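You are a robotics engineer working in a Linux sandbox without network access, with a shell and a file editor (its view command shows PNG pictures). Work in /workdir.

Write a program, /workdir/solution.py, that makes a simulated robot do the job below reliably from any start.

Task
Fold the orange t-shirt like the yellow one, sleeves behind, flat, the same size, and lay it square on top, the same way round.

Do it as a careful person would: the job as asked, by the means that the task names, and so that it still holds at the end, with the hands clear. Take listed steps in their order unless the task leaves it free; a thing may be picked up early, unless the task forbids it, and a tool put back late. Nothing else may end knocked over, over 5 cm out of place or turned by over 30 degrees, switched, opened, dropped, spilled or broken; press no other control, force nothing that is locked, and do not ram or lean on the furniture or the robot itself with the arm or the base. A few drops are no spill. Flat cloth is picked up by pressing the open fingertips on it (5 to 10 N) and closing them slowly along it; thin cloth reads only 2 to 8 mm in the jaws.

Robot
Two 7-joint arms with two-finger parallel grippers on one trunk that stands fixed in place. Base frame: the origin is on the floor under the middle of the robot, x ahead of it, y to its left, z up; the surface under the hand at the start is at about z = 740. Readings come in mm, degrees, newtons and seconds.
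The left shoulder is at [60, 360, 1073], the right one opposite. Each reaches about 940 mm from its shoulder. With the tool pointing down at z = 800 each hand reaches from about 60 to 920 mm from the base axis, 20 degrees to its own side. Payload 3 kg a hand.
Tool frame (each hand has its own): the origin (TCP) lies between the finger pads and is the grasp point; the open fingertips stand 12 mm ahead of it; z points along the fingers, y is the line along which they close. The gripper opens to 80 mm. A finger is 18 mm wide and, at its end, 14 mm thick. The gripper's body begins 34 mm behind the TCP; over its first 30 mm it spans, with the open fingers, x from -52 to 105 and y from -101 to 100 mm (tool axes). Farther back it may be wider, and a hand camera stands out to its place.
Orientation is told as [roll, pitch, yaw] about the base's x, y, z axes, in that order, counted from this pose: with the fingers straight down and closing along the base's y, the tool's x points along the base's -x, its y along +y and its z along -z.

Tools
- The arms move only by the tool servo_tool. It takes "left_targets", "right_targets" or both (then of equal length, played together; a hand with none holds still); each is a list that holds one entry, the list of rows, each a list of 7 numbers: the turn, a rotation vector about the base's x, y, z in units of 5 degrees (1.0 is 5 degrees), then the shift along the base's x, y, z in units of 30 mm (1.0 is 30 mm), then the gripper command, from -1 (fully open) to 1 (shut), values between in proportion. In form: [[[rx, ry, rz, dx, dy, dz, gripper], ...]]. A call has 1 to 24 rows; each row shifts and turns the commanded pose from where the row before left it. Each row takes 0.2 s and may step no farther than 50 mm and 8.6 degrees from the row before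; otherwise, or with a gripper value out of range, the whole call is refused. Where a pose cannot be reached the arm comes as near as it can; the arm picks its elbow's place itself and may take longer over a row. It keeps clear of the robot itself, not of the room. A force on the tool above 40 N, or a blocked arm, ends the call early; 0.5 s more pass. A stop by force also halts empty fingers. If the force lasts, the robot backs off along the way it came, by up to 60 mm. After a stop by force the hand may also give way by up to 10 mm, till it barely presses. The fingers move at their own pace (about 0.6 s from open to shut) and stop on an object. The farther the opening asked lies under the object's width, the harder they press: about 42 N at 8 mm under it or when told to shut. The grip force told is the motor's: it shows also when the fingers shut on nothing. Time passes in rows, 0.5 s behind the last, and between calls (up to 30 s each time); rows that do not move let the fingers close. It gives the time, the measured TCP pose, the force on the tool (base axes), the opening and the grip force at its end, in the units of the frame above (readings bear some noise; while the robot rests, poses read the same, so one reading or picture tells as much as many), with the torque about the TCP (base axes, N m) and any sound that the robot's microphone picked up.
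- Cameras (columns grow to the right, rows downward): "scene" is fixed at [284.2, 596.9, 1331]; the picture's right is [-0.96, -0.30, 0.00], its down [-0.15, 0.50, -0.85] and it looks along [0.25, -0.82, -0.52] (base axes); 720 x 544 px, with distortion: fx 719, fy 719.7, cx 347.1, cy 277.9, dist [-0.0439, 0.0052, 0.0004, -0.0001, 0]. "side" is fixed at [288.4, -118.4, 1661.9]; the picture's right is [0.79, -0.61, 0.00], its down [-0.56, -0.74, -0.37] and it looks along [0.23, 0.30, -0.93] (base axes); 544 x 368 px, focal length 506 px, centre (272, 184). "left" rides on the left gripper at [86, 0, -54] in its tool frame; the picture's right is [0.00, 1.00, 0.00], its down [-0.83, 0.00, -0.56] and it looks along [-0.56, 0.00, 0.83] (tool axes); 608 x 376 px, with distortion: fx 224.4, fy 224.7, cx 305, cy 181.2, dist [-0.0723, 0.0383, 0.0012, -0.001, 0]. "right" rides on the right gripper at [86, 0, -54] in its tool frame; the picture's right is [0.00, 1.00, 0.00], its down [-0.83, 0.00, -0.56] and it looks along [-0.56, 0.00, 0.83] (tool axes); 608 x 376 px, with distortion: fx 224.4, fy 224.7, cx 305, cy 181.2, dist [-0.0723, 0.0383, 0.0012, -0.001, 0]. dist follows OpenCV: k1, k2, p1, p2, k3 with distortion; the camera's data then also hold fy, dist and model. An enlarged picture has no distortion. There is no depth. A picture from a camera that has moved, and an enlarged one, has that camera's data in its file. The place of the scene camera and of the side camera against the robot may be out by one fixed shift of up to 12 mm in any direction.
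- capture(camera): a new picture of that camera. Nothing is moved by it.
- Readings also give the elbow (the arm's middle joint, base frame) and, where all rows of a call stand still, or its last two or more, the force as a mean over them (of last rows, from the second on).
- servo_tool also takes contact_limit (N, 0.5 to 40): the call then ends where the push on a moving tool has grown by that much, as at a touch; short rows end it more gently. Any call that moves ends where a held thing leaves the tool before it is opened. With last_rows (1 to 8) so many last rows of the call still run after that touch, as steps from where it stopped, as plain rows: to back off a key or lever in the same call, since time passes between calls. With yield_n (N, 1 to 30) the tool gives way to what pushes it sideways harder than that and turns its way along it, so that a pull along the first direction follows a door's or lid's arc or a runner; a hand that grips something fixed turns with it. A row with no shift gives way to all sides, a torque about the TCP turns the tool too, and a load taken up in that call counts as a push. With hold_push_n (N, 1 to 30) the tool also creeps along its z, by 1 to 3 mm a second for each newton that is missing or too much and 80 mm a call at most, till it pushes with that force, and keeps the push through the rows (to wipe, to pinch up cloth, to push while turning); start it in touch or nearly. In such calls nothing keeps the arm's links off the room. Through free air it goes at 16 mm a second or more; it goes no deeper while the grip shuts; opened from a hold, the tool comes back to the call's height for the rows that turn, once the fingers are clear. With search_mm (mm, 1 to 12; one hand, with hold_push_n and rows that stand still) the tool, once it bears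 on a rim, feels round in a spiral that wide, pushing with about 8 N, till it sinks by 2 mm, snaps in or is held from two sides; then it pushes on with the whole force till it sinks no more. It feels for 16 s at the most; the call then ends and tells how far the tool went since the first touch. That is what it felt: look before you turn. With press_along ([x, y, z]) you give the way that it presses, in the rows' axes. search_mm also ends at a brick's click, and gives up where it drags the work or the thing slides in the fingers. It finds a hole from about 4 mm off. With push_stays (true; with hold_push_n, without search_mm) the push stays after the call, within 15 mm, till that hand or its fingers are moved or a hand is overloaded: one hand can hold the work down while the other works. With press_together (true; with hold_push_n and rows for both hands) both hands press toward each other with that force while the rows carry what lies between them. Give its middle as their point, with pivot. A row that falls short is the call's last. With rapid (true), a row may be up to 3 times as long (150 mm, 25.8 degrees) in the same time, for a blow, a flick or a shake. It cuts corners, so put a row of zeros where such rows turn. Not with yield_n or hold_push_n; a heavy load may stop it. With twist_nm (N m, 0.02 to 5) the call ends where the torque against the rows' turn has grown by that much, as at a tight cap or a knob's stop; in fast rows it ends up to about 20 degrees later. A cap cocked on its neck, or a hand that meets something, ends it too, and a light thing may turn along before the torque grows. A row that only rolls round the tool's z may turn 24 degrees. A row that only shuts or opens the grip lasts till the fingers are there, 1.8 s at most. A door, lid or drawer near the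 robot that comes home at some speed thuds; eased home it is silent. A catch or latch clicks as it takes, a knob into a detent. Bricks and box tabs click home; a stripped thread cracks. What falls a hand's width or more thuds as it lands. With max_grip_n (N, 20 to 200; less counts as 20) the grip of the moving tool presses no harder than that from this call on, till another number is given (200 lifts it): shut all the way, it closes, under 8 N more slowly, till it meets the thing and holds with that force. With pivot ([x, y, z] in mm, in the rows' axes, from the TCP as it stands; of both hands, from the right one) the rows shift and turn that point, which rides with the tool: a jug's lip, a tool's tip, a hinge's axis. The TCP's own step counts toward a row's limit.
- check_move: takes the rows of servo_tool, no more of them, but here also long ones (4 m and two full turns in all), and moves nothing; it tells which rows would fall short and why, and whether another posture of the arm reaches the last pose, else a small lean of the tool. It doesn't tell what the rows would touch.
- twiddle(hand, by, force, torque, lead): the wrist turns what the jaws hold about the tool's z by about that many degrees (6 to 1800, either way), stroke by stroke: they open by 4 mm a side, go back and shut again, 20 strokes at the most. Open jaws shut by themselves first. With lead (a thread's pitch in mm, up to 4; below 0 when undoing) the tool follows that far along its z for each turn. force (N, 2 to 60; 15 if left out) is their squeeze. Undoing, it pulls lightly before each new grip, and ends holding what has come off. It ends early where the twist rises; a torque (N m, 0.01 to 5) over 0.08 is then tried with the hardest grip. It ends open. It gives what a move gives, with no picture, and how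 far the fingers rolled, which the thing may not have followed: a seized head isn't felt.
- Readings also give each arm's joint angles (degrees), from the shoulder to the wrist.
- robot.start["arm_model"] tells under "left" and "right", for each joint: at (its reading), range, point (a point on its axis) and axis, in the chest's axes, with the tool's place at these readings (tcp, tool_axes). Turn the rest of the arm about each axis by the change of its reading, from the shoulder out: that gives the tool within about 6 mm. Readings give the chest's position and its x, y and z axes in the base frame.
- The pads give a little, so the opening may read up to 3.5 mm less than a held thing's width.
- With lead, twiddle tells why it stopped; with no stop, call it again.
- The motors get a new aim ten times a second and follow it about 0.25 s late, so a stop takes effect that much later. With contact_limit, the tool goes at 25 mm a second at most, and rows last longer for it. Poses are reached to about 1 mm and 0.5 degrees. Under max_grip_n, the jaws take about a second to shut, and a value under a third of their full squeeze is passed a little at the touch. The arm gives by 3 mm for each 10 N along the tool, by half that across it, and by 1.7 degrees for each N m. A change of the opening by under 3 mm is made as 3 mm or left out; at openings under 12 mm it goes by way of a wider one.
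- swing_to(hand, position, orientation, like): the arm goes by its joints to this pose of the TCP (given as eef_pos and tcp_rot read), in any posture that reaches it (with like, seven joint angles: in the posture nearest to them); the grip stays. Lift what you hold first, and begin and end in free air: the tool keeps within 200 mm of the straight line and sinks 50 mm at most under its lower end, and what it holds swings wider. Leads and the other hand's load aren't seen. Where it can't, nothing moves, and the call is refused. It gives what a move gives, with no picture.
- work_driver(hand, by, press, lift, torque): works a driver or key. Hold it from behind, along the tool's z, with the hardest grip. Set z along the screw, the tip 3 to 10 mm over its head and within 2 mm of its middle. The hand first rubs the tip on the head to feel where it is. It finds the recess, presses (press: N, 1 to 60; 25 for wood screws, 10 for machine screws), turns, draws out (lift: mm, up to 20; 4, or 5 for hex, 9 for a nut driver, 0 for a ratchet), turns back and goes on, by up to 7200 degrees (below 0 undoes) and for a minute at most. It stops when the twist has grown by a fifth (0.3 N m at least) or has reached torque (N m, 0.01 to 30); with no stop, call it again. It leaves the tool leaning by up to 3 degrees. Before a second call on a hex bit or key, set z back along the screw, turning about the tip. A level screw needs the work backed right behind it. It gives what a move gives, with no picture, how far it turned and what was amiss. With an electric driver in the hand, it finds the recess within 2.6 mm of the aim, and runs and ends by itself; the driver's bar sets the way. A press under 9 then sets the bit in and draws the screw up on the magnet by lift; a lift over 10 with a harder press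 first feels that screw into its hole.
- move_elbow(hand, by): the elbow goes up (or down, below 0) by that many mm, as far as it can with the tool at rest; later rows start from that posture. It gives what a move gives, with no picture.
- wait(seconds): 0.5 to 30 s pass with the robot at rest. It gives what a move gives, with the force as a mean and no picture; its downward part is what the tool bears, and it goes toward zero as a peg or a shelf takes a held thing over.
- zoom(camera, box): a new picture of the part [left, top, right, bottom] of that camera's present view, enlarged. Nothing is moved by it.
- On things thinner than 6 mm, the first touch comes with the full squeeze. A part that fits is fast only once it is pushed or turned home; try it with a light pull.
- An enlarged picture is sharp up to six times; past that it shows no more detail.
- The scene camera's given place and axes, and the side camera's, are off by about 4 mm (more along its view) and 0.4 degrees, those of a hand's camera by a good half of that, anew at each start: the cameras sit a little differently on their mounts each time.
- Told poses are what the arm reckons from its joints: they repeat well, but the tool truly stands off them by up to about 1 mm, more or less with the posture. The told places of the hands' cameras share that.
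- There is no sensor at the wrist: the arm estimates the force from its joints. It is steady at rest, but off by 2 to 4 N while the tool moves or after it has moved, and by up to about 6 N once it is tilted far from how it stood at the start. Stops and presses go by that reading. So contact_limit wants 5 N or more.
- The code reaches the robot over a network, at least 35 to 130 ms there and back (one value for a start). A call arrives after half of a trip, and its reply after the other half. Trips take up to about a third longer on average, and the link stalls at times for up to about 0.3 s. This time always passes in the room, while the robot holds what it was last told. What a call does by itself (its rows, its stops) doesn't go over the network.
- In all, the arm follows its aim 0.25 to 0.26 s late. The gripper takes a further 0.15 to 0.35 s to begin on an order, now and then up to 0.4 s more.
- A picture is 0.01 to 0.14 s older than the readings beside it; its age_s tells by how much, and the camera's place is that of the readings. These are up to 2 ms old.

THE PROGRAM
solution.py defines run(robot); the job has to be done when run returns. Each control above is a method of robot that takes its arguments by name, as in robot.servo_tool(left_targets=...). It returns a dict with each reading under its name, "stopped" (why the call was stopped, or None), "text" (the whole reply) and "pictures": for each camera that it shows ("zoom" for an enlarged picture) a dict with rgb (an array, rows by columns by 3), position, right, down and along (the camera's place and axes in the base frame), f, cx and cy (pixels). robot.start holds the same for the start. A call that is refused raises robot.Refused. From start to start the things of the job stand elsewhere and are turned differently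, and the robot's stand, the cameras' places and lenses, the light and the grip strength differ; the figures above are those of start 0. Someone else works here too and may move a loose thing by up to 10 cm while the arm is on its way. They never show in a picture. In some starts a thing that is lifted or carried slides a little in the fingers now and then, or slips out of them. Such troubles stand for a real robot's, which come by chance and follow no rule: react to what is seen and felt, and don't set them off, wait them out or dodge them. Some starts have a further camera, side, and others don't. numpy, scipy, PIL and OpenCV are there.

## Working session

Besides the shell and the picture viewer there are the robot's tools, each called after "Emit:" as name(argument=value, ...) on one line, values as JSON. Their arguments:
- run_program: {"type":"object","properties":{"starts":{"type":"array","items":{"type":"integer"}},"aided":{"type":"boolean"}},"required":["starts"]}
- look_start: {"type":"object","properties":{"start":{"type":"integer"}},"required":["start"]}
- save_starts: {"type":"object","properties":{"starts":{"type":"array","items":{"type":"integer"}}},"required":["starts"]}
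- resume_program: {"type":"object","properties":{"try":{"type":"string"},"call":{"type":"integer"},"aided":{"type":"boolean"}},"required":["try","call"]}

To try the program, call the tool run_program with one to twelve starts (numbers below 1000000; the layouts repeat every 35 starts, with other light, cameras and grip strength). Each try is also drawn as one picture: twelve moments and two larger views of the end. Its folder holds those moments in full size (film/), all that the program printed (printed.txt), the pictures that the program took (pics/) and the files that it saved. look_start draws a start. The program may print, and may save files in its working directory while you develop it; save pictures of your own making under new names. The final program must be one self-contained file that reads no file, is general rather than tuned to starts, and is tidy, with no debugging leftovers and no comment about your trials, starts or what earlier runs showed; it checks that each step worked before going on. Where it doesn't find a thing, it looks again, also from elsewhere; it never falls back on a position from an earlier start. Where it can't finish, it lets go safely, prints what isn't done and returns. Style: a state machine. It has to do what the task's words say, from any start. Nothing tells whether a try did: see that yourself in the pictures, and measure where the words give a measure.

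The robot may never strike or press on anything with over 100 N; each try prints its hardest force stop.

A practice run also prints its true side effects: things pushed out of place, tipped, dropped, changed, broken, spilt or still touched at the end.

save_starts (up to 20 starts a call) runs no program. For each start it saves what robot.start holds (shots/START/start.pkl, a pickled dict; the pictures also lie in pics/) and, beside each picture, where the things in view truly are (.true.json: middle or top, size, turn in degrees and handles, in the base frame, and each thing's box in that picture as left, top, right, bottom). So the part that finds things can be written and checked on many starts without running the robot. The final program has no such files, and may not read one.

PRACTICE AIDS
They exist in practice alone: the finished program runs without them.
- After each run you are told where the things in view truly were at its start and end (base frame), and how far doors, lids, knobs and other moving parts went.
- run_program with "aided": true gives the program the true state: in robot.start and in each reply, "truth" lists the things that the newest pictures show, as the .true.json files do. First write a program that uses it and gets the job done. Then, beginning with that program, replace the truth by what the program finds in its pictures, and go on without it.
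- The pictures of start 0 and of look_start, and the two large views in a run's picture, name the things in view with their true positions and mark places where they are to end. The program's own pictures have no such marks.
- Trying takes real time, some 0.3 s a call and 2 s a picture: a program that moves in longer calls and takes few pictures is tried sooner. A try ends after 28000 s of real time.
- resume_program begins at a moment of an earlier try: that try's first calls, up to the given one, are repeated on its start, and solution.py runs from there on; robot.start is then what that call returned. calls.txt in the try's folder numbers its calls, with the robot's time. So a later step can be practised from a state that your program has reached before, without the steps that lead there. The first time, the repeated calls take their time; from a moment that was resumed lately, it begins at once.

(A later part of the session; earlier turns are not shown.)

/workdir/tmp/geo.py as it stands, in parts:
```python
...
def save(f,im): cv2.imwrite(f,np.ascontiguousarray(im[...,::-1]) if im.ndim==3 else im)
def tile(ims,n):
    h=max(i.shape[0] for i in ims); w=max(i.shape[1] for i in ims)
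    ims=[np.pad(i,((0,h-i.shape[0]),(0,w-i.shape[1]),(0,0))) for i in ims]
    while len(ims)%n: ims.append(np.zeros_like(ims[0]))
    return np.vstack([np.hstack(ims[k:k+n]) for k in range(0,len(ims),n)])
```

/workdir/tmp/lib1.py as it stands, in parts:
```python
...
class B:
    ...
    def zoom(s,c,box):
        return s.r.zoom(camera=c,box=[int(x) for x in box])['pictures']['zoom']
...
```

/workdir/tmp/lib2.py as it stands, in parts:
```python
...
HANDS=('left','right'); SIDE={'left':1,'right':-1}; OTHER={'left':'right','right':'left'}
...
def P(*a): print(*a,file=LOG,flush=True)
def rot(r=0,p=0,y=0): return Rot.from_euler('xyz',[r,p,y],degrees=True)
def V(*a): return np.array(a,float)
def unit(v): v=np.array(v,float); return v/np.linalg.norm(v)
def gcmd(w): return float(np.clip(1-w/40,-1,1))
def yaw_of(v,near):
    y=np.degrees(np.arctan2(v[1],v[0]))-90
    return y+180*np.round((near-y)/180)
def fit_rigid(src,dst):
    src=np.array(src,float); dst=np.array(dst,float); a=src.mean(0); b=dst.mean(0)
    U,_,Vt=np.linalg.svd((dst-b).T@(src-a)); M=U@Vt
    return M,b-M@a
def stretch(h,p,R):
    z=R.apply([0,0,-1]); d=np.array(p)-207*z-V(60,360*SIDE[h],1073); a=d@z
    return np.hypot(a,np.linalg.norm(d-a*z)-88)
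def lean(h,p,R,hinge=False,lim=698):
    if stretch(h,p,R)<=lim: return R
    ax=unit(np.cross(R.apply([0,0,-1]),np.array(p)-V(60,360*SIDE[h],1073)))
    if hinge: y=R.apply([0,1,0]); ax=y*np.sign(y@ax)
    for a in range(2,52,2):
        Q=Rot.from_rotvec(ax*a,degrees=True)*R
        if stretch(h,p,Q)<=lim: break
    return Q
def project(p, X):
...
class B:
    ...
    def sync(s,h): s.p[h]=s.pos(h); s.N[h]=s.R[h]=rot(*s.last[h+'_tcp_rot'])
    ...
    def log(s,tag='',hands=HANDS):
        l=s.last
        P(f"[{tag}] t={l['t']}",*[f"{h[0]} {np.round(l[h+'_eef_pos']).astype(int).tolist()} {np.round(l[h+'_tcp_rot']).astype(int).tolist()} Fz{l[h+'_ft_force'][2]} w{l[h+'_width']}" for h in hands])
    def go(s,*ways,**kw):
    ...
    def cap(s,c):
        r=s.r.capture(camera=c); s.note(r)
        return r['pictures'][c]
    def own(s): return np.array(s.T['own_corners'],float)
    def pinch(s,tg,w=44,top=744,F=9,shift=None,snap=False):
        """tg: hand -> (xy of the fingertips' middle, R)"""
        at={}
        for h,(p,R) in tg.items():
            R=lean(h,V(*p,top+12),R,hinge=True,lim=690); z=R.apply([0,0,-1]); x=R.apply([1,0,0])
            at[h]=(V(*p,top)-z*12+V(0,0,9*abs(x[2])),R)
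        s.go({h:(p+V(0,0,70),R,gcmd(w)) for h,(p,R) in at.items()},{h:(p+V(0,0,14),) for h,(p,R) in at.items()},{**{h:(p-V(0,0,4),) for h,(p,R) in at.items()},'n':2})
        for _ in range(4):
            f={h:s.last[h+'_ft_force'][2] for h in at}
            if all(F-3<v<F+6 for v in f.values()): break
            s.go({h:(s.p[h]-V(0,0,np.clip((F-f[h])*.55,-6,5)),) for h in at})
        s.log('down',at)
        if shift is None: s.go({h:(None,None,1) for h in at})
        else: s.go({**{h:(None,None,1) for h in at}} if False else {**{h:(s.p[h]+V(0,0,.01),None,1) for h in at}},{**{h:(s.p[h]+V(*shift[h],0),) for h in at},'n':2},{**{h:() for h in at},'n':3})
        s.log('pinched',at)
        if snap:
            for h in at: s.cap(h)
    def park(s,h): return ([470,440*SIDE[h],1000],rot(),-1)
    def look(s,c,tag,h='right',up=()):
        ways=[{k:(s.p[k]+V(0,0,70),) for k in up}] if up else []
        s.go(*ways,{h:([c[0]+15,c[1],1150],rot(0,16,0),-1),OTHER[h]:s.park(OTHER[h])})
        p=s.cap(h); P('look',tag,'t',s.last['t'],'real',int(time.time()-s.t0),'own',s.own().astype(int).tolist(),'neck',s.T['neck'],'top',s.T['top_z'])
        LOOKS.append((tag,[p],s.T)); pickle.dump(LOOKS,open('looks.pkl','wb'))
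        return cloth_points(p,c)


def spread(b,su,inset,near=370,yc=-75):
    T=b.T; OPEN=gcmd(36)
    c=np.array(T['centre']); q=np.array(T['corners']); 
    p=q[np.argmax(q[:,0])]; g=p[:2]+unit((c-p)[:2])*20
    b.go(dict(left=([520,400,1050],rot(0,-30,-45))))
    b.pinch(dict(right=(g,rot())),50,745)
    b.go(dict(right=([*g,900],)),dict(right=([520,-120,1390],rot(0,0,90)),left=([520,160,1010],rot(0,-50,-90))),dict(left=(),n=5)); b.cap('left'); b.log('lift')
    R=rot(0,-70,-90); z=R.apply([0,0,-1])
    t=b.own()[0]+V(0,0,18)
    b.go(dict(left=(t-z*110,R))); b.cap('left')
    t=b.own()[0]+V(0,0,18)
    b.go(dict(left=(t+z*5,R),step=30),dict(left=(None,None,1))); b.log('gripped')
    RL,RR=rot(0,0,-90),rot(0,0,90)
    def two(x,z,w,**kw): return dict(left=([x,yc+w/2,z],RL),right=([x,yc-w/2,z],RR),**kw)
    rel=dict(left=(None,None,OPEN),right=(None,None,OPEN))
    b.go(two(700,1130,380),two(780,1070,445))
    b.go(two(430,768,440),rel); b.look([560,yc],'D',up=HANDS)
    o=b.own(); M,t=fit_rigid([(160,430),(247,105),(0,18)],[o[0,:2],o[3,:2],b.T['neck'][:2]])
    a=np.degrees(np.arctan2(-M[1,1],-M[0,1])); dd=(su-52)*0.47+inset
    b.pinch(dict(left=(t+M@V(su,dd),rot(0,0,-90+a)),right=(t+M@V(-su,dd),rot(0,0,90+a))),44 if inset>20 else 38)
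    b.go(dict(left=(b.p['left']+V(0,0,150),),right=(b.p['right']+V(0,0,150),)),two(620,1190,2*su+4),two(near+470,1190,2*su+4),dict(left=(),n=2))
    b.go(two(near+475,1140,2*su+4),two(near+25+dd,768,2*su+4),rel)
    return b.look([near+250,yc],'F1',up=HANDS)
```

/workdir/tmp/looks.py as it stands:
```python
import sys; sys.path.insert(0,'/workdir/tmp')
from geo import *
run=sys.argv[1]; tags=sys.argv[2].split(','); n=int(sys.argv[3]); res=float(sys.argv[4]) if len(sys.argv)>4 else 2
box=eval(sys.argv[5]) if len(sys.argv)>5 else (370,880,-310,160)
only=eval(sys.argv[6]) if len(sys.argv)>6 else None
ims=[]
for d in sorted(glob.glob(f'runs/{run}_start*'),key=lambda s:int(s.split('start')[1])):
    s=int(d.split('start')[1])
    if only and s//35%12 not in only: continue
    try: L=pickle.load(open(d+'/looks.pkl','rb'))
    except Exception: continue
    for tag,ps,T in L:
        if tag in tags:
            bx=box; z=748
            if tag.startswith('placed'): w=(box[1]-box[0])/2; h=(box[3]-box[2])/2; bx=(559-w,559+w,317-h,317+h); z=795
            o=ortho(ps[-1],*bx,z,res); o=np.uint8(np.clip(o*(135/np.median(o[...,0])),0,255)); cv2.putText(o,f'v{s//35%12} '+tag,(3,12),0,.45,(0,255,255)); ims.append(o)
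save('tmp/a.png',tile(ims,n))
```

View /workdir/tmp/a.png

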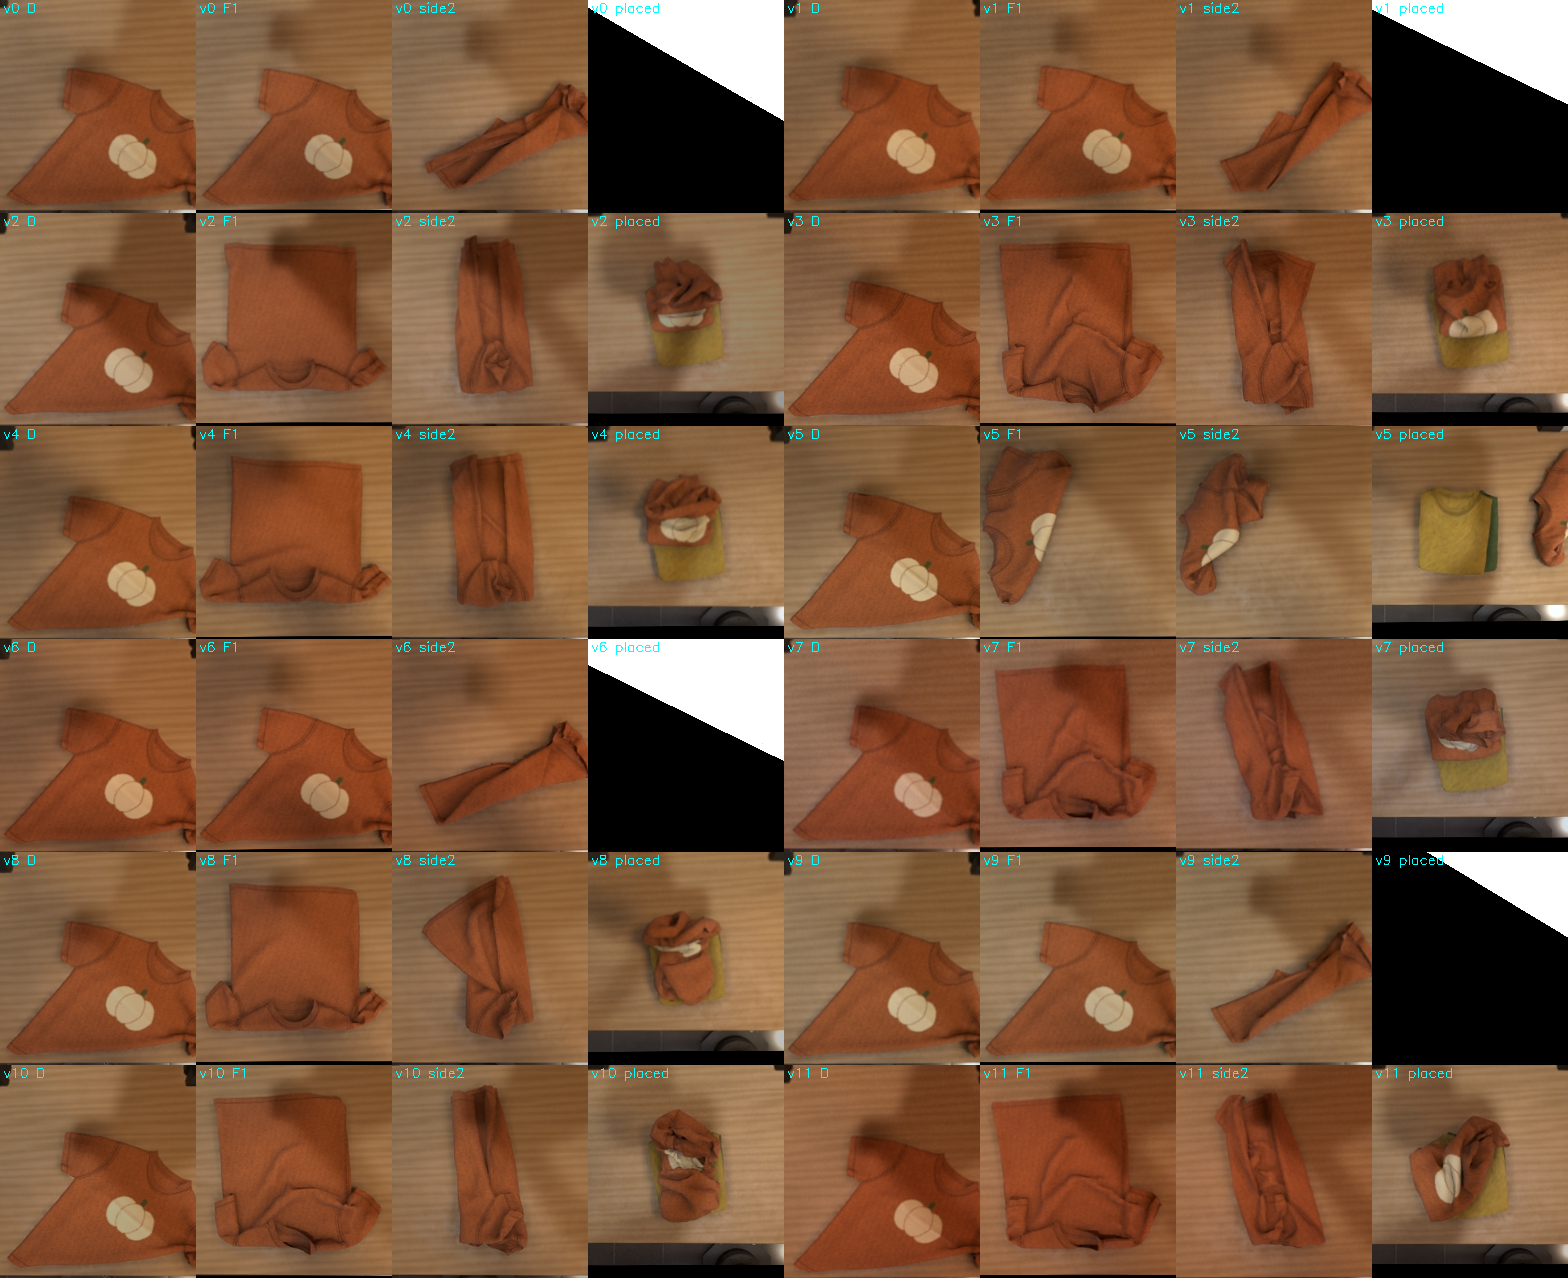

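```bash
cd /workdir; python3 - <<'E'
s=open('tmp/lib2.py').read()
s=s[:s.index('def spread(')]
s=s.replace("""    for a in range(2,52,2):
        Q=Rot.from_rotvec(ax*a,degrees=True)*R
        if stretch(h,p,Q)<=lim: break
    return Q""","""    Qs=[Rot.from_rotvec(ax*a,degrees=True)*R for a in range(0,26 if hinge else 62,2)]
    return min(Qs,key=lambda Q:max(lim,stretch(h,p,Q)))""").replace("lim=698","lim=704").replace("hinge=True,lim=690","hinge=True,lim=700")
s=s.replace("""        p=s.cap(h); P('look',tag,""","""        for k in HANDS:
            q=s.last[k+'_joint angles']
            if abs(q[0])>70 or abs(q[2])>70:
                P('posture',k,q)
                try: s.last=s.r.swing_to(hand=k,position=s.last[k+'_eef_pos'],orientation=s.last[k+'_tcp_rot'],like=[0,0,0,120,0,60,0]); s.sync(k); P('  ->',s.last[k+'_joint angles'])
                except s.r.Refused as e: P('  refused',e)
        p=s.cap(h); P('look',tag,""")
s=s.replace("""w{l[h+'_width']}" for""","""w{l[h+'_width']} q{np.round(l[h+'_joint angles']).astype(int).tolist()}" for""")
s+='''
def spread(b,su,inset,up,near=370,yc=-75):
    T=b.T; OPEN=gcmd(36)
    c=np.array(T['centre']); q=np.array(T['corners']); 
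    p=q[np.argmax(q[:,0])]; g=p[:2]+unit((c-p)[:2])*20
    b.go(dict(left=([520,400,1050],rot(0,-30,-45))))
    b.pinch(dict(right=(g,rot())),50,745)
    b.go(dict(right=([*g,900],)),dict(right=([520,-120,1390],rot(0,0,90)),left=([520,160,1010],rot(0,-50,-90))),dict(left=(),n=5)); b.cap('left'); b.log('lift')
    R=rot(0,-70,-90); z=R.apply([0,0,-1])
    t=b.own()[0]+V(0,0,18)
    b.go(dict(left=(t-z*110,R))); b.cap('left')
    t=b.own()[0]+V(0,0,18)
    b.go(dict(left=(t+z*5,R),step=30),dict(left=(None,None,1))); b.log('gripped')
    RL,RR=rot(0,0,-90),rot(0,0,90)
    def two(x,z,w,**kw): return dict(left=([x,yc+w/2,z],RL),right=([x,yc-w/2,z],RR),**kw)
    rel=dict(left=(None,None,OPEN),right=(None,None,OPEN))
    if up: b.go(two(700,1130,380),two(750,1070,445)); b.go(two(400,768,440),rel)
    else: b.go(two(450,1130,380),two(370,1070,445)); b.go(two(720,768,440),rel)
    b.look([560,yc],'D',up=HANDS)
    o=b.own(); M,t=fit_rigid([(160,430),(247,105),(0,18)],[o[0,:2],o[3,:2],b.T['neck'][:2]])
    a=np.degrees(np.arctan2(M[1,0],M[0,0])); dd=(su-52)*0.47+inset
    b.pinch(dict(left=(t+M@V(su,dd),rot(0,0,a-180)),right=(t+M@V(-su,dd),rot(0,0,a))),44)
    lift=dict(left=(b.p['left']+V(0,0,150),),right=(b.p['right']+V(0,0,150),))
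    if up:
        b.go(lift,two(near-20,1190,2*su+4),dict(left=(),n=2))
        b.go(two(near-10,1140,2*su+4),two(near+455-dd,768,2*su+4),rel)
    else:
        b.go(lift,two(620,1190,2*su+4),two(near+470,1190,2*su+4),dict(left=(),n=2))
        b.go(two(near+485,1140,2*su+4),two(near+30+dd,768,2*su+4),rel)
    return b.look([near+250,yc],'F1',up=HANDS)
'''
open('tmp/lib2.py','w').write(s)
E
cat > tmp/x11.py <<'E'
#     up su inset  td  th  gu gd  w over
VAR=[(1,145,27,  70,160,70,45,44,20),(1,145,22, 110,160,70,45,44,20),(1,155,27, 70,190,72,40,44,20),(1,155,22,110,190,66,50,50,20),(1,145,27,90,130,74,45,50,0),(1,150,27,45,180,70,45,44,40),
     (0,145,27,0,0,70,20,40,20),(0,145,22,0,0,70,14,40,20),(0,155,27,0,0,74,24,50,20),(0,155,22,0,0,74,16,30,20),(0,150,27,0,0,70,10,50,0),(0,150,27,0,0,70,30,44,40)]
def run(robot):
    b=B(robot)
    var=int(re.search(r'start(\d+)',os.getcwd()).group(1))//35%12
    up,su,inset,td,th,gu,gd,gw,over=VAR[var]; P(var,VAR[var])
    pts=spread(b,su,inset,up); C=[610,-75]
    o=b.own(); nk=V(*b.T['neck'][:2]); hm=(o[0,:2]+o[1,:2])/2; d=unit(hm-nk); u=unit(V(-d[1],d[0])*d[0]); top=hm-d*428
    def W(q): return top+u*q[0]+d*q[1]
    def UD(p): return np.stack([(p[...,:2]-top)@u,(p[...,:2]-top)@d],-1)
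    def take(h,g,cd,w):
        cw=u*cd[0]+d*cd[1]
        b.go({OTHER[h]:b.park(OTHER[h]),h:([*W(g),900],rot(0,0,yaw_of(cw,0)),gcmd(w))})
        b.pinch({h:(W(g),rot(0,0,yaw_of(cw,0)))},w)
    def fold(h,g,cd,e,w=44,k=.8):
        take(h,g,cd,w)
        g=UD(b.p[h]); r=np.linalg.norm(e-g)/2
        b.go(*[{h:([*W(g+(e-g)*(1-np.cos(np.radians(ph)))/2),757+k*r*np.sin(np.radians(ph))+14*ph/180],),'step':30} for ph in (45,90,135,180)],{h:(None,None,gcmd(26))},{h:([*W(e+unit(e-g)*22),776],)},{h:([*W(e+unit(e-g)*25),850],)})
    def tuck(s,g,cd,e,hh):
        h='left' if s>0 else 'right'; take(h,g,cd,40); m=e-V(s*(hh-12),0); R=rot(0,0,yaw_of(u,0))
        b.go({h:([*W(m),752+hh-18],R),'step':35},{h:(),'n':2},{h:([*W(e-V(s*14,0)),768],),'step':30},{h:(None,None,gcmd(24))},{h:([*W(e+V(s*5,0)),785],)},{h:([*W(e+V(s*5,0)),850],)})
    def sleeve(s,pts):
        if up: return tuck(s,V(s*94,td),V(1,0),V(s*94,td),th)
        q=UD(pts); q=q[q[:,1]<225]; h='left' if s>0 else 'right'
        tip=q[np.argmax(q@V(s,.1))]; P('tip',tip)
        g=tip+V(-s*17,2); L=np.linalg.norm(g-V(s*132,38))-30; fold(h,g,V(s,0),V(s*56,38)+unit(V(-s*1,.75))*L,k=.7)
    def hem(s,pts):
        c=UD(b.own()[0 if s>0 else 1]); h='left' if s>0 else 'right'; P('corner',c)
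        if s*c[0]<100: return
        if not up: return fold(h,c+V(-s*14,-16),V(s,0),V(s*48,412),w=40)
        ax=unit(c-V(s*30,430)); n=V(-ax[1],ax[0])*s
        tuck(s,c-ax*68-n*22,ax,V(s*92,408),95)
    sleeve(-1,pts); sleeve(1,pts); pts=b.look(C,'side1')
    hem(-1,pts); hem(1,pts); pts=b.look(C,'side2')
    q=UD(pts); hd=np.max(q[abs(q[:,0])<10,1]); cd=np.min(q[abs(q[:,0])<60,1]); m=q[(q[:,1]>cd+30)&(q[:,1]<cd+60),0]; um=(m.min()+m.max())/2; P('hem d',hd,'collar d',cd,'u',m.min(),m.max())
    def RR(h,a,t=18): return rot(0,0,a-90*SIDE[h])*rot(0,-t,0)
    a=np.degrees(np.arctan2(u[1],u[0]))-90
    def pair(uu,dd,z,**kw): return {**{h:([*W(V(um+SIDE[h]*uu,dd)),z],RR(h,a)) for h in HANDS},**kw}
    def grab(uu,dd,w,top,F=9):
        b.go(pair(130,dd,900)); b.pinch({h:(W(V(um+SIDE[h]*uu,dd)),RR(h,a)) for h in HANDS},w,top,F,snap=True)
    def grip(w): return {h:(None,None,gcmd(w)) for h in HANDS}
    Y=b.Y; ya=Y['yaw']+90; pd=V(np.cos(np.radians(ya)),np.sin(np.radians(ya))); pu=V(-pd[1],pd[0]); pc=V(*Y['centre'][:2])
    def on(s,z,uu=gu+2,**kw): return {**{h:([*(pc+pd*s+pu*SIDE[h]*uu),z],RR(h,ya,18 if h=='left' else 40)) for h in HANDS},**kw}
    grab(gu,cd+gd,gw,750,11); gm=gd+gw/2; Lh=hd-cd-gm+12; step=30
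    b.go(pair(gu+2,cd+gd+60,880),pair(gu+2,cd+gd+200,1080),pair(gu+2,cd+gd+230,782+Lh+50),on(60,782+Lh+40),on(90,782+Lh+30,step=20),dict(left=(),n=5)); b.log('over'); b.cap('scene'); b.cap('side')
    b.go(on(90,782+Lh-4,step=15),on(-112-over,782+Lh-200-over,step=step)); b.cap('scene'); b.cap('side'); b.cap('left'); b.cap('right')
    e=114-gm
    b.go(on(-50,782+Lh-225,step=step),on(e-55,865,step=step),on(e,822,step=step),on(e+3,814),grip(30)); b.log('laid')
    b.go(on(e+gm+20,816,step=20),on(e+gm+25,880,uu=gu+30))
    b.go(dict(right=([480,-50,1000],rot(0,0,45))))
    b.look(pc,'placed','left'); b.r.zoom(camera='left',box=[170,20,440,220]); P(b.T)
E
cat tmp/lib2.py tmp/x11.py > solution.py; python3 -c "import ast;ast.parse(open('solution.py').read())"
```

```text
(no output)
```

Emit:
run_program(starts=[4,39,74,109,144,179,214,249,284,319,354,389], aided=true)

```text
start 4: the program ran to its end; ended at 155 s after 69 calls; force stops 0; side effects: none; picture: runs/011_start4/film.png
truly, at the start (base frame, mm): orange t-shirt middle [546.0, -100.0, 768.0], its own corners (two of the hem, then the upper outer ends) [[538.0, -57.0, 742.0], [543.0, -127.0, 741.0], [605.0, -62.0, 751.0], [557.0, -21.0, 741.0]], the middle of its top edge [566.0, -37.0, 754.0], 19% lying open; folded yellow t-shirt middle [559.0, 317.0, 771.0], turned -82.0 degrees; folded green t-shirt middle [572.0, 316.0, 750.0], turned -85.0 degrees
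truly, at the end (base frame, mm): orange t-shirt middle [608.0, -57.0, 752.0], its own corners (two of the hem, then the upper outer ends) [[390.0, 6.0, 742.0], [423.0, -82.0, 742.0], [721.0, -68.0, 754.0], [741.0, -49.0, 741.0]], the middle of its top edge [764.0, -121.0, 742.0], 44% lying open; folded yellow t-shirt middle [559.0, 317.0, 771.0], turned -82.0 degrees; folded green t-shirt middle [572.0, 316.0, 750.0], turned -85.0 degrees

start 39: the program ran to its end; ended at 150 s after 67 calls; force stops 0; side effects: none; picture: runs/011_start39/film.png
truly, at the start (base frame, mm): orange t-shirt middle [546.0, -100.0, 768.0], its own corners (two of the hem, then the upper outer ends) [[538.0, -57.0, 742.0], [543.0, -127.0, 741.0], [605.0, -62.0, 751.0], [557.0, -21.0, 741.0]], the middle of its top edge [566.0, -37.0, 754.0], 19% lying open; folded yellow t-shirt middle [559.0, 317.0, 771.0], turned -82.0 degrees; folded green t-shirt middle [572.0, 316.0, 750.0], turned -85.0 degrees
truly, at the end (base frame, mm): orange t-shirt middle [621.0, 281.0, 800.0], its own corners (two of the hem, then the upper outer ends) [[582.0, 201.0, 742.0], [708.0, 202.0, 749.0], [587.0, 270.0, 809.0], [668.0, 354.0, 782.0]], the middle of its top edge [638.0, 264.0, 802.0], 17% lying open; folded yellow t-shirt middle [559.0, 317.0, 771.0], turned -82.0 degrees; folded green t-shirt middle [572.0, 316.0, 750.0], turned -85.0 degrees

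start 74: the program ran to its end; ended at 159 s after 66 calls; force stops 0; side effects: none; picture: runs/011_start74/film.png
truly, at the start (base frame, mm): orange t-shirt middle [546.0, -100.0, 768.0], its own corners (two of the hem, then the upper outer ends) [[538.0, -57.0, 742.0], [543.0, -127.0, 741.0], [605.0, -62.0, 751.0], [557.0, -21.0, 741.0]], the middle of its top edge [566.0, -37.0, 754.0], 19% lying open; folded yellow t-shirt middle [559.0, 317.0, 771.0], turned -82.0 degrees; folded green t-shirt middle [572.0, 316.0, 750.0], turned -85.0 degrees
truly, at the end (base frame, mm): orange t-shirt middle [633.0, 293.0, 805.0], its own corners (two of the hem, then the upper outer ends) [[613.0, 205.0, 765.0], [696.0, 322.0, 751.0], [599.0, 316.0, 815.0], [607.0, 365.0, 783.0]], the middle of its top edge [631.0, 315.0, 823.0], 16% lying open; folded yellow t-shirt middle [559.0, 317.0, 771.0], turned -82.0 degrees; folded green t-shirt middle [572.0, 316.0, 750.0], turned -85.0 degrees

start 109: the program ran to its end; ended at 154 s after 66 calls; force stops 0; side effects: none; picture: runs/011_start109/film.png
truly, at the start (base frame, mm): orange t-shirt middle [546.0, -100.0, 768.0], its own corners (two of the hem, then the upper outer ends) [[538.0, -57.0, 742.0], [543.0, -127.0, 741.0], [605.0, -62.0, 751.0], [557.0, -21.0, 741.0]], the middle of its top edge [566.0, -37.0, 754.0], 19% lying open; folded yellow t-shirt middle [559.0, 317.0, 771.0], turned -82.0 degrees; folded green t-shirt middle [572.0, 316.0, 750.0], turned -85.0 degrees
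truly, at the end (base frame, mm): orange t-shirt middle [613.0, -70.0, 751.0], its own corners (two of the hem, then the upper outer ends) [[394.0, 0.0, 742.0], [455.0, -144.0, 750.0], [719.0, -53.0, 741.0], [692.0, -97.0, 746.0]], the middle of its top edge [794.0, -91.0, 742.0], 46% lying open; folded yellow t-shirt middle [559.0, 317.0, 771.0], turned -82.0 degrees; folded green t-shirt middle [572.0, 316.0, 750.0], turned -85.0 degrees

start 144: the program ran to its end; ended at 115 s after 57 calls; force stops 1, the hardest at 40 N; side effects: none; picture: runs/011_start144/film.png
truly, at the start (base frame, mm): orange t-shirt middle [546.0, -100.0, 768.0], its own corners (two of the hem, then the upper outer ends) [[538.0, -57.0, 742.0], [543.0, -127.0, 741.0], [605.0, -62.0, 751.0], [557.0, -21.0, 741.0]], the middle of its top edge [566.0, -37.0, 754.0], 19% lying open; folded yellow t-shirt middle [559.0, 317.0, 771.0], turned -82.0 degrees; folded green t-shirt middle [572.0, 316.0, 750.0], turned -85.0 degrees
truly, at the end (base frame, mm): orange t-shirt middle [518.0, -127.0, 749.0], its own corners (two of the hem, then the upper outer ends) [[380.0, 126.0, 745.0], [543.0, -77.0, 742.0], [561.0, -286.0, 742.0], [696.0, -28.0, 750.0]], the middle of its top edge [600.0, -266.0, 751.0], 55% lying open; folded yellow t-shirt middle [559.0, 317.0, 771.0], turned -82.0 degrees; folded green t-shirt middle [572.0, 316.0, 750.0], turned -85.0 degrees

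start 179: the program ran to its end; ended at 162 s after 66 calls; force stops 0; side effects: none; picture: runs/011_start179/film.png
truly, at the start (base frame, mm): orange t-shirt middle [546.0, -100.0, 768.0], its own corners (two of the hem, then the upper outer ends) [[538.0, -57.0, 742.0], [543.0, -127.0, 741.0], [605.0, -62.0, 751.0], [557.0, -21.0, 741.0]], the middle of its top edge [566.0, -37.0, 754.0], 19% lying open; folded yellow t-shirt middle [559.0, 317.0, 771.0], turned -82.0 degrees; folded green t-shirt middle [572.0, 316.0, 750.0], turned -85.0 degrees
truly, at the end (base frame, mm): orange t-shirt middle [590.0, 319.0, 802.0], its own corners (two of the hem, then the upper outer ends) [[613.0, 311.0, 783.0], [600.0, 251.0, 784.0], [568.0, 283.0, 800.0], [586.0, 309.0, 808.0]], the middle of its top edge [629.0, 317.0, 816.0], 20% lying open; folded yellow t-shirt middle [559.0, 317.0, 771.0], turned -82.0 degrees; folded green t-shirt middle [572.0, 316.0, 750.0], turned -85.0 degrees

start 214: the program ran to its end; ended at 138 s after 64 calls; force stops 0; side effects: none; picture: runs/011_start214/film.png
truly, at the start (base frame, mm): orange t-shirt middle [546.0, -100.0, 768.0], its own corners (two of the hem, then the upper outer ends) [[538.0, -57.0, 742.0], [543.0, -127.0, 741.0], [605.0, -62.0, 751.0], [557.0, -21.0, 741.0]], the middle of its top edge [566.0, -37.0, 754.0], 19% lying open; folded yellow t-shirt middle [559.0, 317.0, 771.0], turned -82.0 degrees; folded green t-shirt middle [572.0, 316.0, 750.0], turned -85.0 degrees
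truly, at the end (base frame, mm): orange t-shirt middle [587.0, 328.0, 796.0], its own corners (two of the hem, then the upper outer ends) [[680.0, 360.0, 745.0], [673.0, 335.0, 774.0], [536.0, 355.0, 806.0], [536.0, 401.0, 799.0]], the middle of its top edge [634.0, 323.0, 811.0], 23% lying open; folded yellow t-shirt middle [559.0, 317.0, 771.0], turned -82.0 degrees; folded green t-shirt middle [572.0, 316.0, 750.0], turned -85.0 degrees

start 249: the program ran to its end; ended at 131 s after 60 calls; force stops 0; side effects: none; picture: runs/011_start249/film.png
truly, at the start (base frame, mm): orange t-shirt middle [546.0, -100.0, 768.0], its own corners (two of the hem, then the upper outer ends) [[538.0, -57.0, 742.0], [543.0, -127.0, 741.0], [605.0, -62.0, 751.0], [557.0, -21.0, 741.0]], the middle of its top edge [566.0, -37.0, 754.0], 19% lying open; folded yellow t-shirt middle [559.0, 317.0, 771.0], turned -82.0 degrees; folded green t-shirt middle [572.0, 316.0, 750.0], turned -85.0 degrees
truly, at the end (base frame, mm): orange t-shirt middle [588.0, 329.0, 797.0], its own corners (two of the hem, then the upper outer ends) [[708.0, 363.0, 757.0], [705.0, 323.0, 767.0], [617.0, 246.0, 783.0], [567.0, 378.0, 790.0]], the middle of its top edge [663.0, 339.0, 809.0], 23% lying open; folded yellow t-shirt middle [559.0, 317.0, 771.0], turned -82.0 degrees; folded green t-shirt middle [572.0, 316.0, 750.0], turned -85.0 degrees

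start 284: the program ran to its end; ended at 140 s after 65 calls; force stops 0; side effects: none; picture: runs/011_start284/film.png
truly, at the start (base frame, mm): orange t-shirt middle [546.0, -100.0, 768.0], its own corners (two of the hem, then the upper outer ends) [[538.0, -57.0, 742.0], [543.0, -127.0, 741.0], [605.0, -62.0, 751.0], [557.0, -21.0, 741.0]], the middle of its top edge [566.0, -37.0, 754.0], 19% lying open; folded yellow t-shirt middle [559.0, 317.0, 771.0], turned -82.0 degrees; folded green t-shirt middle [572.0, 316.0, 750.0], turned -85.0 degrees
truly, at the end (base frame, mm): orange t-shirt middle [594.0, 322.0, 797.0], its own corners (two of the hem, then the upper outer ends) [[669.0, 349.0, 778.0], [712.0, 313.0, 754.0], [617.0, 278.0, 793.0], [533.0, 419.0, 777.0]], the middle of its top edge [649.0, 350.0, 812.0], 23% lying open; folded yellow t-shirt middle [559.0, 317.0, 771.0], turned -82.0 degrees

start 319: the program ran to its end; ended at 137 s after 64 calls; force stops 0; side effects: none; picture: runs/011_start319/film.png
truly, at the start (base frame, mm): orange t-shirt middle [546.0, -100.0, 768.0], its own corners (two of the hem, then the upper outer ends) [[538.0, -57.0, 742.0], [543.0, -127.0, 741.0], [605.0, -62.0, 751.0], [557.0, -21.0, 741.0]], the middle of its top edge [566.0, -37.0, 754.0], 19% lying open; folded yellow t-shirt middle [559.0, 317.0, 771.0], turned -82.0 degrees; folded green t-shirt middle [572.0, 316.0, 750.0], turned -85.0 degrees
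truly, at the end (base frame, mm): orange t-shirt middle [642.0, 246.0, 785.0], its own corners (two of the hem, then the upper outer ends) [[668.0, 203.0, 743.0], [712.0, 272.0, 748.0], [569.0, 189.0, 803.0], [719.0, 222.0, 747.0]], the middle of its top edge [634.0, 176.0, 771.0], 19% lying open; folded yellow t-shirt middle [559.0, 317.0, 771.0], turned -82.0 degrees; folded green t-shirt middle [572.0, 316.0, 750.0], turned -85.0 degrees

start 354: the program ran to its end; ended at 133 s after 64 calls; force stops 0; side effects: none; picture: runs/011_start354/film.png
truly, at the start (base frame, mm): orange t-shirt middle [546.0, -100.0, 768.0], its own corners (two of the hem, then the upper outer ends) [[538.0, -57.0, 742.0], [543.0, -127.0, 741.0], [605.0, -62.0, 751.0], [557.0, -21.0, 741.0]], the middle of its top edge [566.0, -37.0, 754.0], 19% lying open; folded yellow t-shirt middle [559.0, 317.0, 771.0], turned -82.0 degrees; folded green t-shirt middle [572.0, 316.0, 750.0], turned -85.0 degrees
truly, at the end (base frame, mm): orange t-shirt middle [631.0, 251.0, 786.0], its own corners (two of the hem, then the upper outer ends) [[677.0, 210.0, 741.0], [703.0, 255.0, 770.0], [574.0, 332.0, 785.0], [675.0, 205.0, 741.0]], the middle of its top edge [613.0, 190.0, 808.0], 20% lying open; folded yellow t-shirt middle [559.0, 317.0, 771.0], turned -82.0 degrees; folded green t-shirt middle [572.0, 316.0, 750.0], turned -85.0 degrees

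start 389: the program ran to its end; ended at 148 s after 64 calls; force stops 0; side effects: none; picture: runs/011_start389/film.png
truly, at the start (base frame, mm): orange t-shirt middle [546.0, -100.0, 768.0], its own corners (two of the hem, then the upper outer ends) [[538.0, -57.0, 742.0], [543.0, -127.0, 741.0], [605.0, -62.0, 751.0], [557.0, -21.0, 741.0]], the middle of its top edge [566.0, -37.0, 754.0], 19% lying open; folded yellow t-shirt middle [559.0, 317.0, 771.0], turned -82.0 degrees; folded green t-shirt middle [572.0, 316.0, 750.0], turned -85.0 degrees
truly, at the end (base frame, mm): orange t-shirt middle [599.0, 324.0, 797.0], its own corners (two of the hem, then the upper outer ends) [[685.0, 323.0, 769.0], [690.0, 272.0, 746.0], [600.0, 295.0, 796.0], [577.0, 404.0, 791.0]], the middle of its top edge [669.0, 342.0, 817.0], 24% lying open; folded yellow t-shirt middle [559.0, 317.0, 771.0], turned -82.0 degrees; folded green t-shirt middle [572.0, 316.0, 750.0], turned -85.0 degrees
```

```bash
cd /workdir; python3 tmp/looks.py 011 F1,side1,side2,placed 8 2.2; grep '!!\|posture\|  ->' runs/011*/log.txt | cut -c10-200
```

```text
start109/log.txt:!! ['left hand out of reach, approached as far as the arm can: row 2 (row 2: joint 1 at its end (1 is at the shoulder); short by 35.0 mm and 0.0 degrees)']
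start109/log.txt:posture left [108.0, -37.6, -83.2, 100.1, -29.3, 99.7, 30.1]
start109/log.txt:  -> [17.7, 2.2, -13.8, 101.9, 1.6, 91.5, 3.8]
start144/log.txt:posture left [98.0, 44.7, -112.3, 145.0, 46.1, 64.5, -45.8]
start144/log.txt:  -> [-17.0, -17.1, 5.9, 148.4, 2.4, 48.5, -12.8]
start144/log.txt:!! ['stops so far: 1, the hardest at 40 N', 'stopped in row 1 (right hand): the force on the tool passed its limit at 40 N (the readings are from after the stop); the command
start144/log.txt:!! ['left hand out of reach, approached as far as the arm can: row 2 (row 2: the arm would meet the other arm; short by 10.0 mm and 2.0 degrees)', 'stops so far: 1, the harde
start179/log.txt:posture left [133.0, -4.7, -126.6, 100.8, -2.1, 92.4, 7.0]
start179/log.txt:  -> [16.5, 3.0, -12.3, 100.8, 1.4, 92.4, 3.9]
start249/log.txt:posture left [107.2, -31.0, -86.3, 100.2, -24.2, 97.7, 25.9]
start249/log.txt:  -> [20.1, 2.5, -16.3, 101.6, 1.6, 92.0, 3.6]
start284/log.txt:posture left [107.5, -29.6, -87.5, 100.0, -22.9, 97.1, 24.8]
start284/log.txt:  -> [16.4, 2.7, -12.6, 101.2, 2.0, 92.1, 3.5]
start354/log.txt:posture left [107.9, -30.6, -87.1, 99.9, -24.0, 97.5, 25.4]
start354/log.txt:  -> [16.8, 2.9, -12.9, 101.1, 1.7, 92.0, 3.7]
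start389/log.txt:posture left [93.7, 52.0, -109.9, 144.0, 52.1, 70.3, -50.5]
start389/log.txt:  -> [-16.6, -16.9, 5.5, 148.2, 2.2, 48.6, -13.2]
start39/log.txt:!! ['left hand out of reach, approached as far as the arm can: row 4 (row 4: joint 1, 2 at its end (1 is at the shoulder); short by 28.0 mm and 0.0 degrees)']
start39/log.txt:!! ['left hand out of reach, approached as far as the arm can: row 1 (row 1: joint 1, 2 at its end (1 is at the shoulder); short by 5.0 mm and 0.0 degrees)']
start39/log.txt:posture left [108.9, -40.1, -82.2, 99.7, -31.3, 101.2, 31.8]
start39/log.txt:  -> [17.3, 2.4, -13.5, 101.7, 1.7, 92.0, 3.8]
start4/log.txt:!! ['left hand out of reach, approached as far as the arm can: row 2 (row 2: joint 1 at its end (1 is at the shoulder); short by 38.0 mm and 0.0 degrees)']
start4/log.txt:posture left [109.0, -38.2, -83.4, 99.4, -30.0, 100.8, 30.7]
start4/log.txt:  -> [15.4, 2.5, -11.2, 101.4, 1.1, 92.3, 4.1]
start74/log.txt:!! ['stopped in row 3 (right hand): the held thing left the tool; the commanded pose is now the measured one']
```

View /workdir/tmp/a.png

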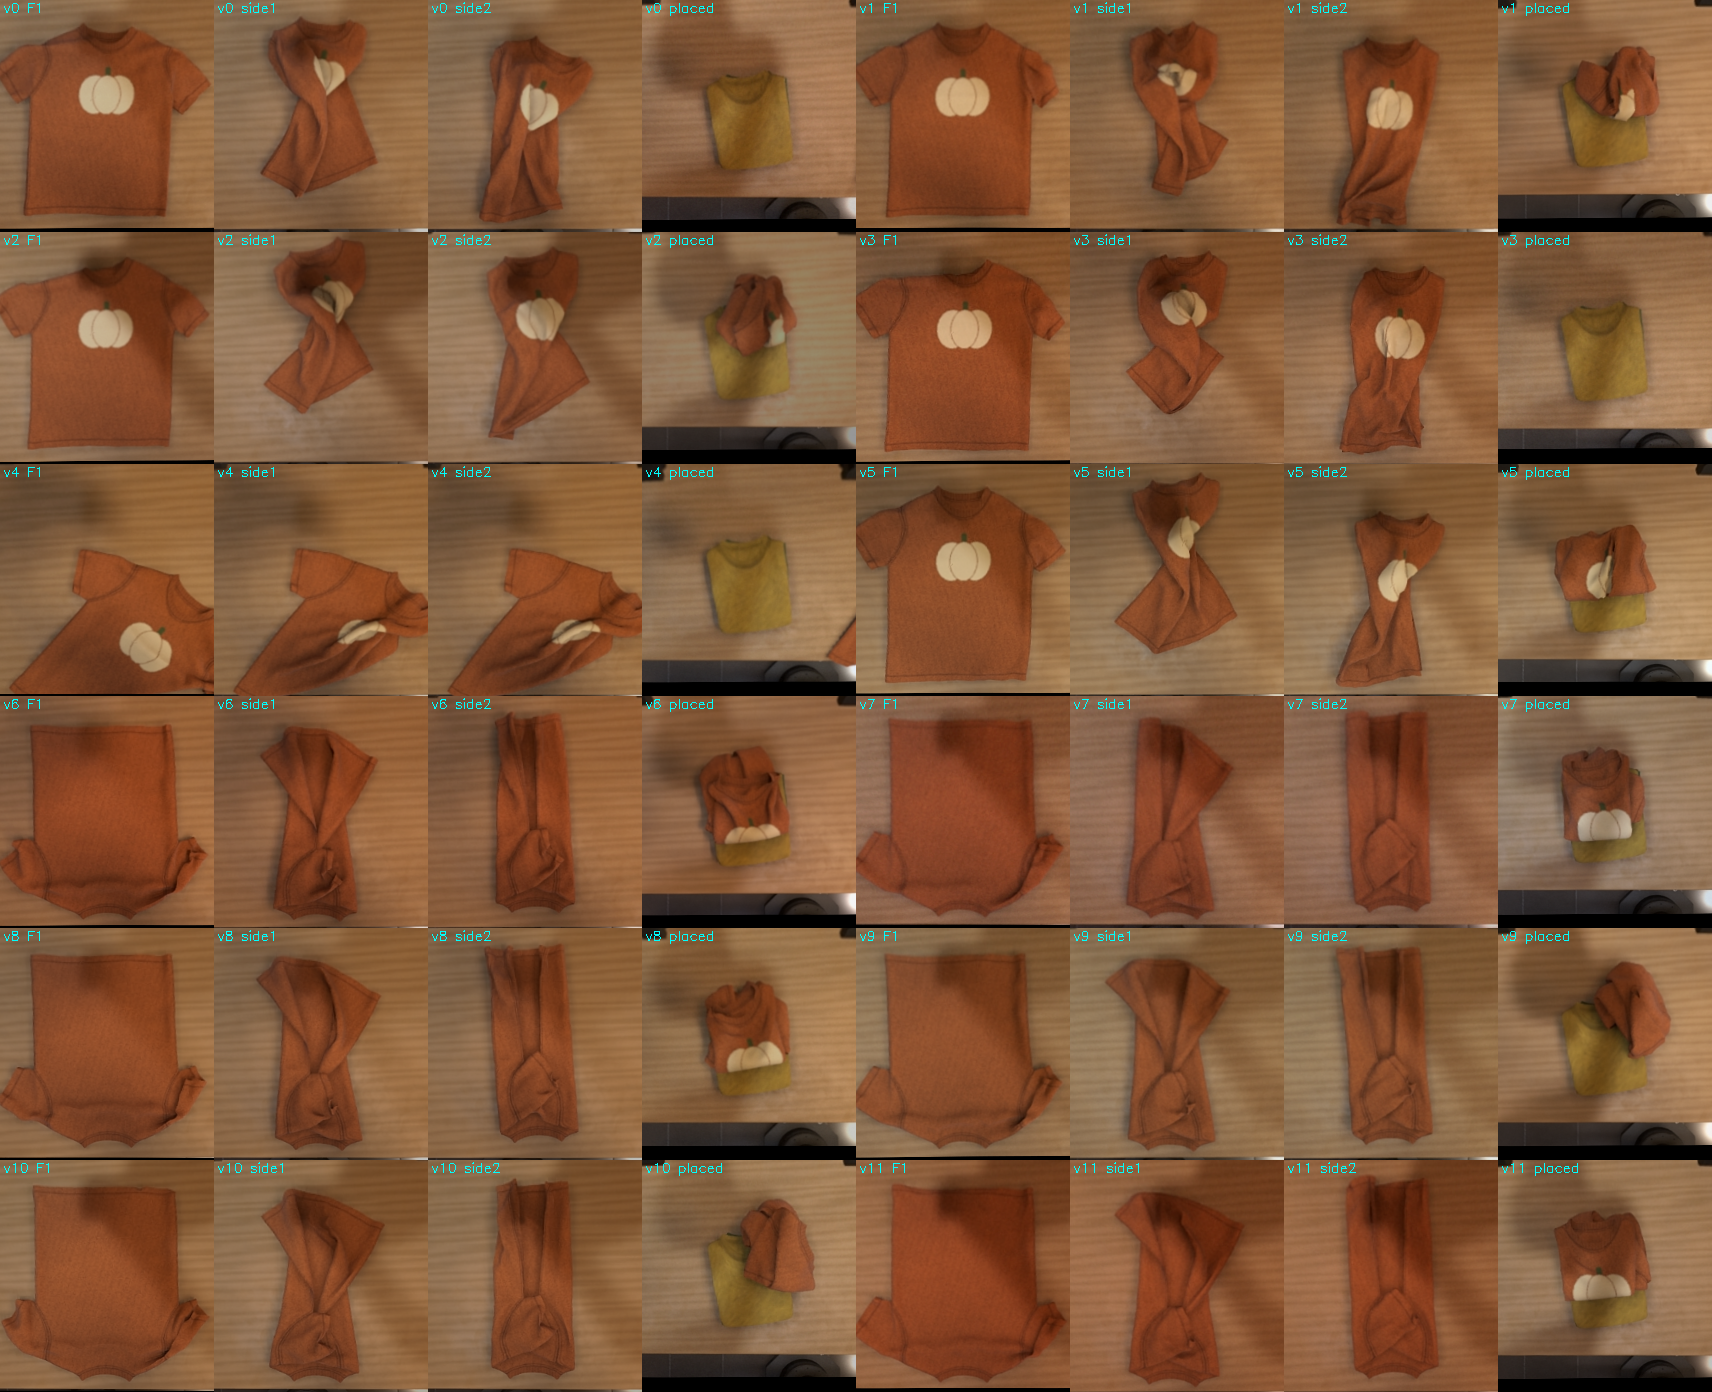

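```bash
cd /workdir; for s in 214 249 284 319 354 389; do grep -A3 'hem d' runs/011_start$s/log.txt | sed 's/ q\[[^]]*\]//g' | cut -c1-130; done; ls runs/011_start249/pics | grep png | tail -11 | tr '\n' ' '; python3 - <<'E'
import sys; sys.path.insert(0,'tmp')
from geo import *
ims=[]
for s in (249,389):
    fs=sorted(glob.glob(f'runs/011_start{s}/pics/*.png'))[-10:]
    for f in fs:
        if 'side' in f or f==fs[-2]: continue
        im=cv2.imread(f)[...,::-1]
        if 'scene' in f: im=cv2.resize(im,(498,376))
        else: im=im[::-1,::-1][:376,55:553]
        im=im.copy(); cv2.putText(im,f[-13:-4],(3,12),0,.45,(0,255,255)); ims.append(im)
    ims.append(ims[-1]*0)
save('tmp/a.png',tile(ims,4))
E
```

```text
hem d 438.3306899436125 collar d 11.879809071287946 u -91.29446926913384 83.01069742597664
[down] t=114.3 l [424, -3, 758] [1, -18, -88] Fz10.4 w39.5 r [425, -147, 758] [-1, -18, 92] Fz12.8 w39.2
[pinched] t=115.7 l [426, -2, 758] [1, -18, -88] Fz12.5 w1.8 r [426, -148, 758] [0, -18, 92] Fz11.2 w1.8
[over] t=123.5 l [639, 402, 1208] [0, -18, -82] Fz-0.4 w1.8 r [655, 260, 1211] [-14, -50, 100] Fz-0.6 w1.8
hem d 442.51469613878777 collar d 11.471046367720236 u -91.04102893949184 79.06898789567214
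[down] t=104.7 l [421, -2, 757] [1, -18, -89] Fz11.0 w39.9 r [423, -150, 758] [-1, -18, 91] Fz14.0 w39.5
[pinched] t=106.0 l [422, -3, 758] [1, -18, -89] Fz11.9 w2.5 r [424, -150, 758] [-1, -18, 91] Fz12.9 w3.4
[over] t=113.2 l [638, 402, 1220] [0, -18, -82] Fz-0.1 w2.5 r [657, 258, 1223] [-14, -50, 100] Fz0.6 w3.1
hem d 437.3386423319988 collar d 14.951156565104842 u -97.62572697686284 76.2447863269765
[down] t=111.8 l [434, -5, 758] [1, -18, -88] Fz9.3 w50.1 r [440, -160, 756] [-1, -18, 92] Fz14.2 w49.3
[pinched] t=113.3 l [434, -5, 758] [0, -18, -88] Fz9.1 w2.8 r [441, -160, 756] [0, -18, 92] Fz15.9 w4.2
[over] t=121.0 l [638, 405, 1197] [0, -18, -82] Fz-1.0 w2.8 r [660, 255, 1198] [-12, -48, 99] Fz0.2 w3.9
hem d 434.3726759299899 collar d 9.60706922704562 u -93.71511434212886 84.38272862204172
[down] t=113.5 l [422, -1, 757] [0, -18, -88] Fz13.7 w29.6 r [427, -154, 758] [0, -18, 92] Fz13.4 w30.0
[pinched] t=114.7 l [423, -1, 758] [0, -18, -88] Fz13.4 w0.0 r [428, -155, 758] [0, -18, 92] Fz11.8 w1.9
[over] t=121.7 l [639, 403, 1217] [0, -18, -82] Fz0.6 w0.0 r [660, 255, 1218] [-14, -50, 100] Fz3.5 w1.1
hem d 436.3238892816741 collar d 9.395686045639655 u -90.0497332859855 92.5365383825852
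[down] t=105.0 l [409, 3, 757] [1, -18, -89] Fz11.1 w49.5 r [410, -144, 758] [-1, -18, 91] Fz10.6 w49.2
[pinched] t=106.4 l [411, 3, 758] [1, -18, -89] Fz12.0 w0.0 r [412, -144, 758] [-1, -18, 91] Fz9.6 w2.0
[over] t=113.5 l [640, 401, 1215] [0, -18, -82] Fz-1.2 w0.0 r [658, 259, 1215] [-14, -49, 100] Fz-0.5 w1.7
hem d 435.00238930939423 collar d 6.859053971068948 u -106.09607752671354 79.94193658928569
[down] t=115.1 l [432, -14, 758] [0, -18, -90] Fz10.6 w43.7 r [432, -161, 757] [-1, -18, 90] Fz10.4 w43.9
[pinched] t=120.7 l [434, -13, 758] [0, -18, -90] Fz9.4 w2.7 r [433, -160, 757] [-1, -18, 91] Fz12.6 w3.1
[over] t=127.7 l [638, 401, 1199] [0, -18, -82] Fz-0.2 w2.4 r [657, 257, 1201] [-13, -48, 100] Fz1.8 w3.1
050_right.png 058_left.png 059_right.png 063_scene.png 064_side.png 066_scene.png 067_side.png 068_left.png 069_right.png 076_left.png 077_zoom.png 
```

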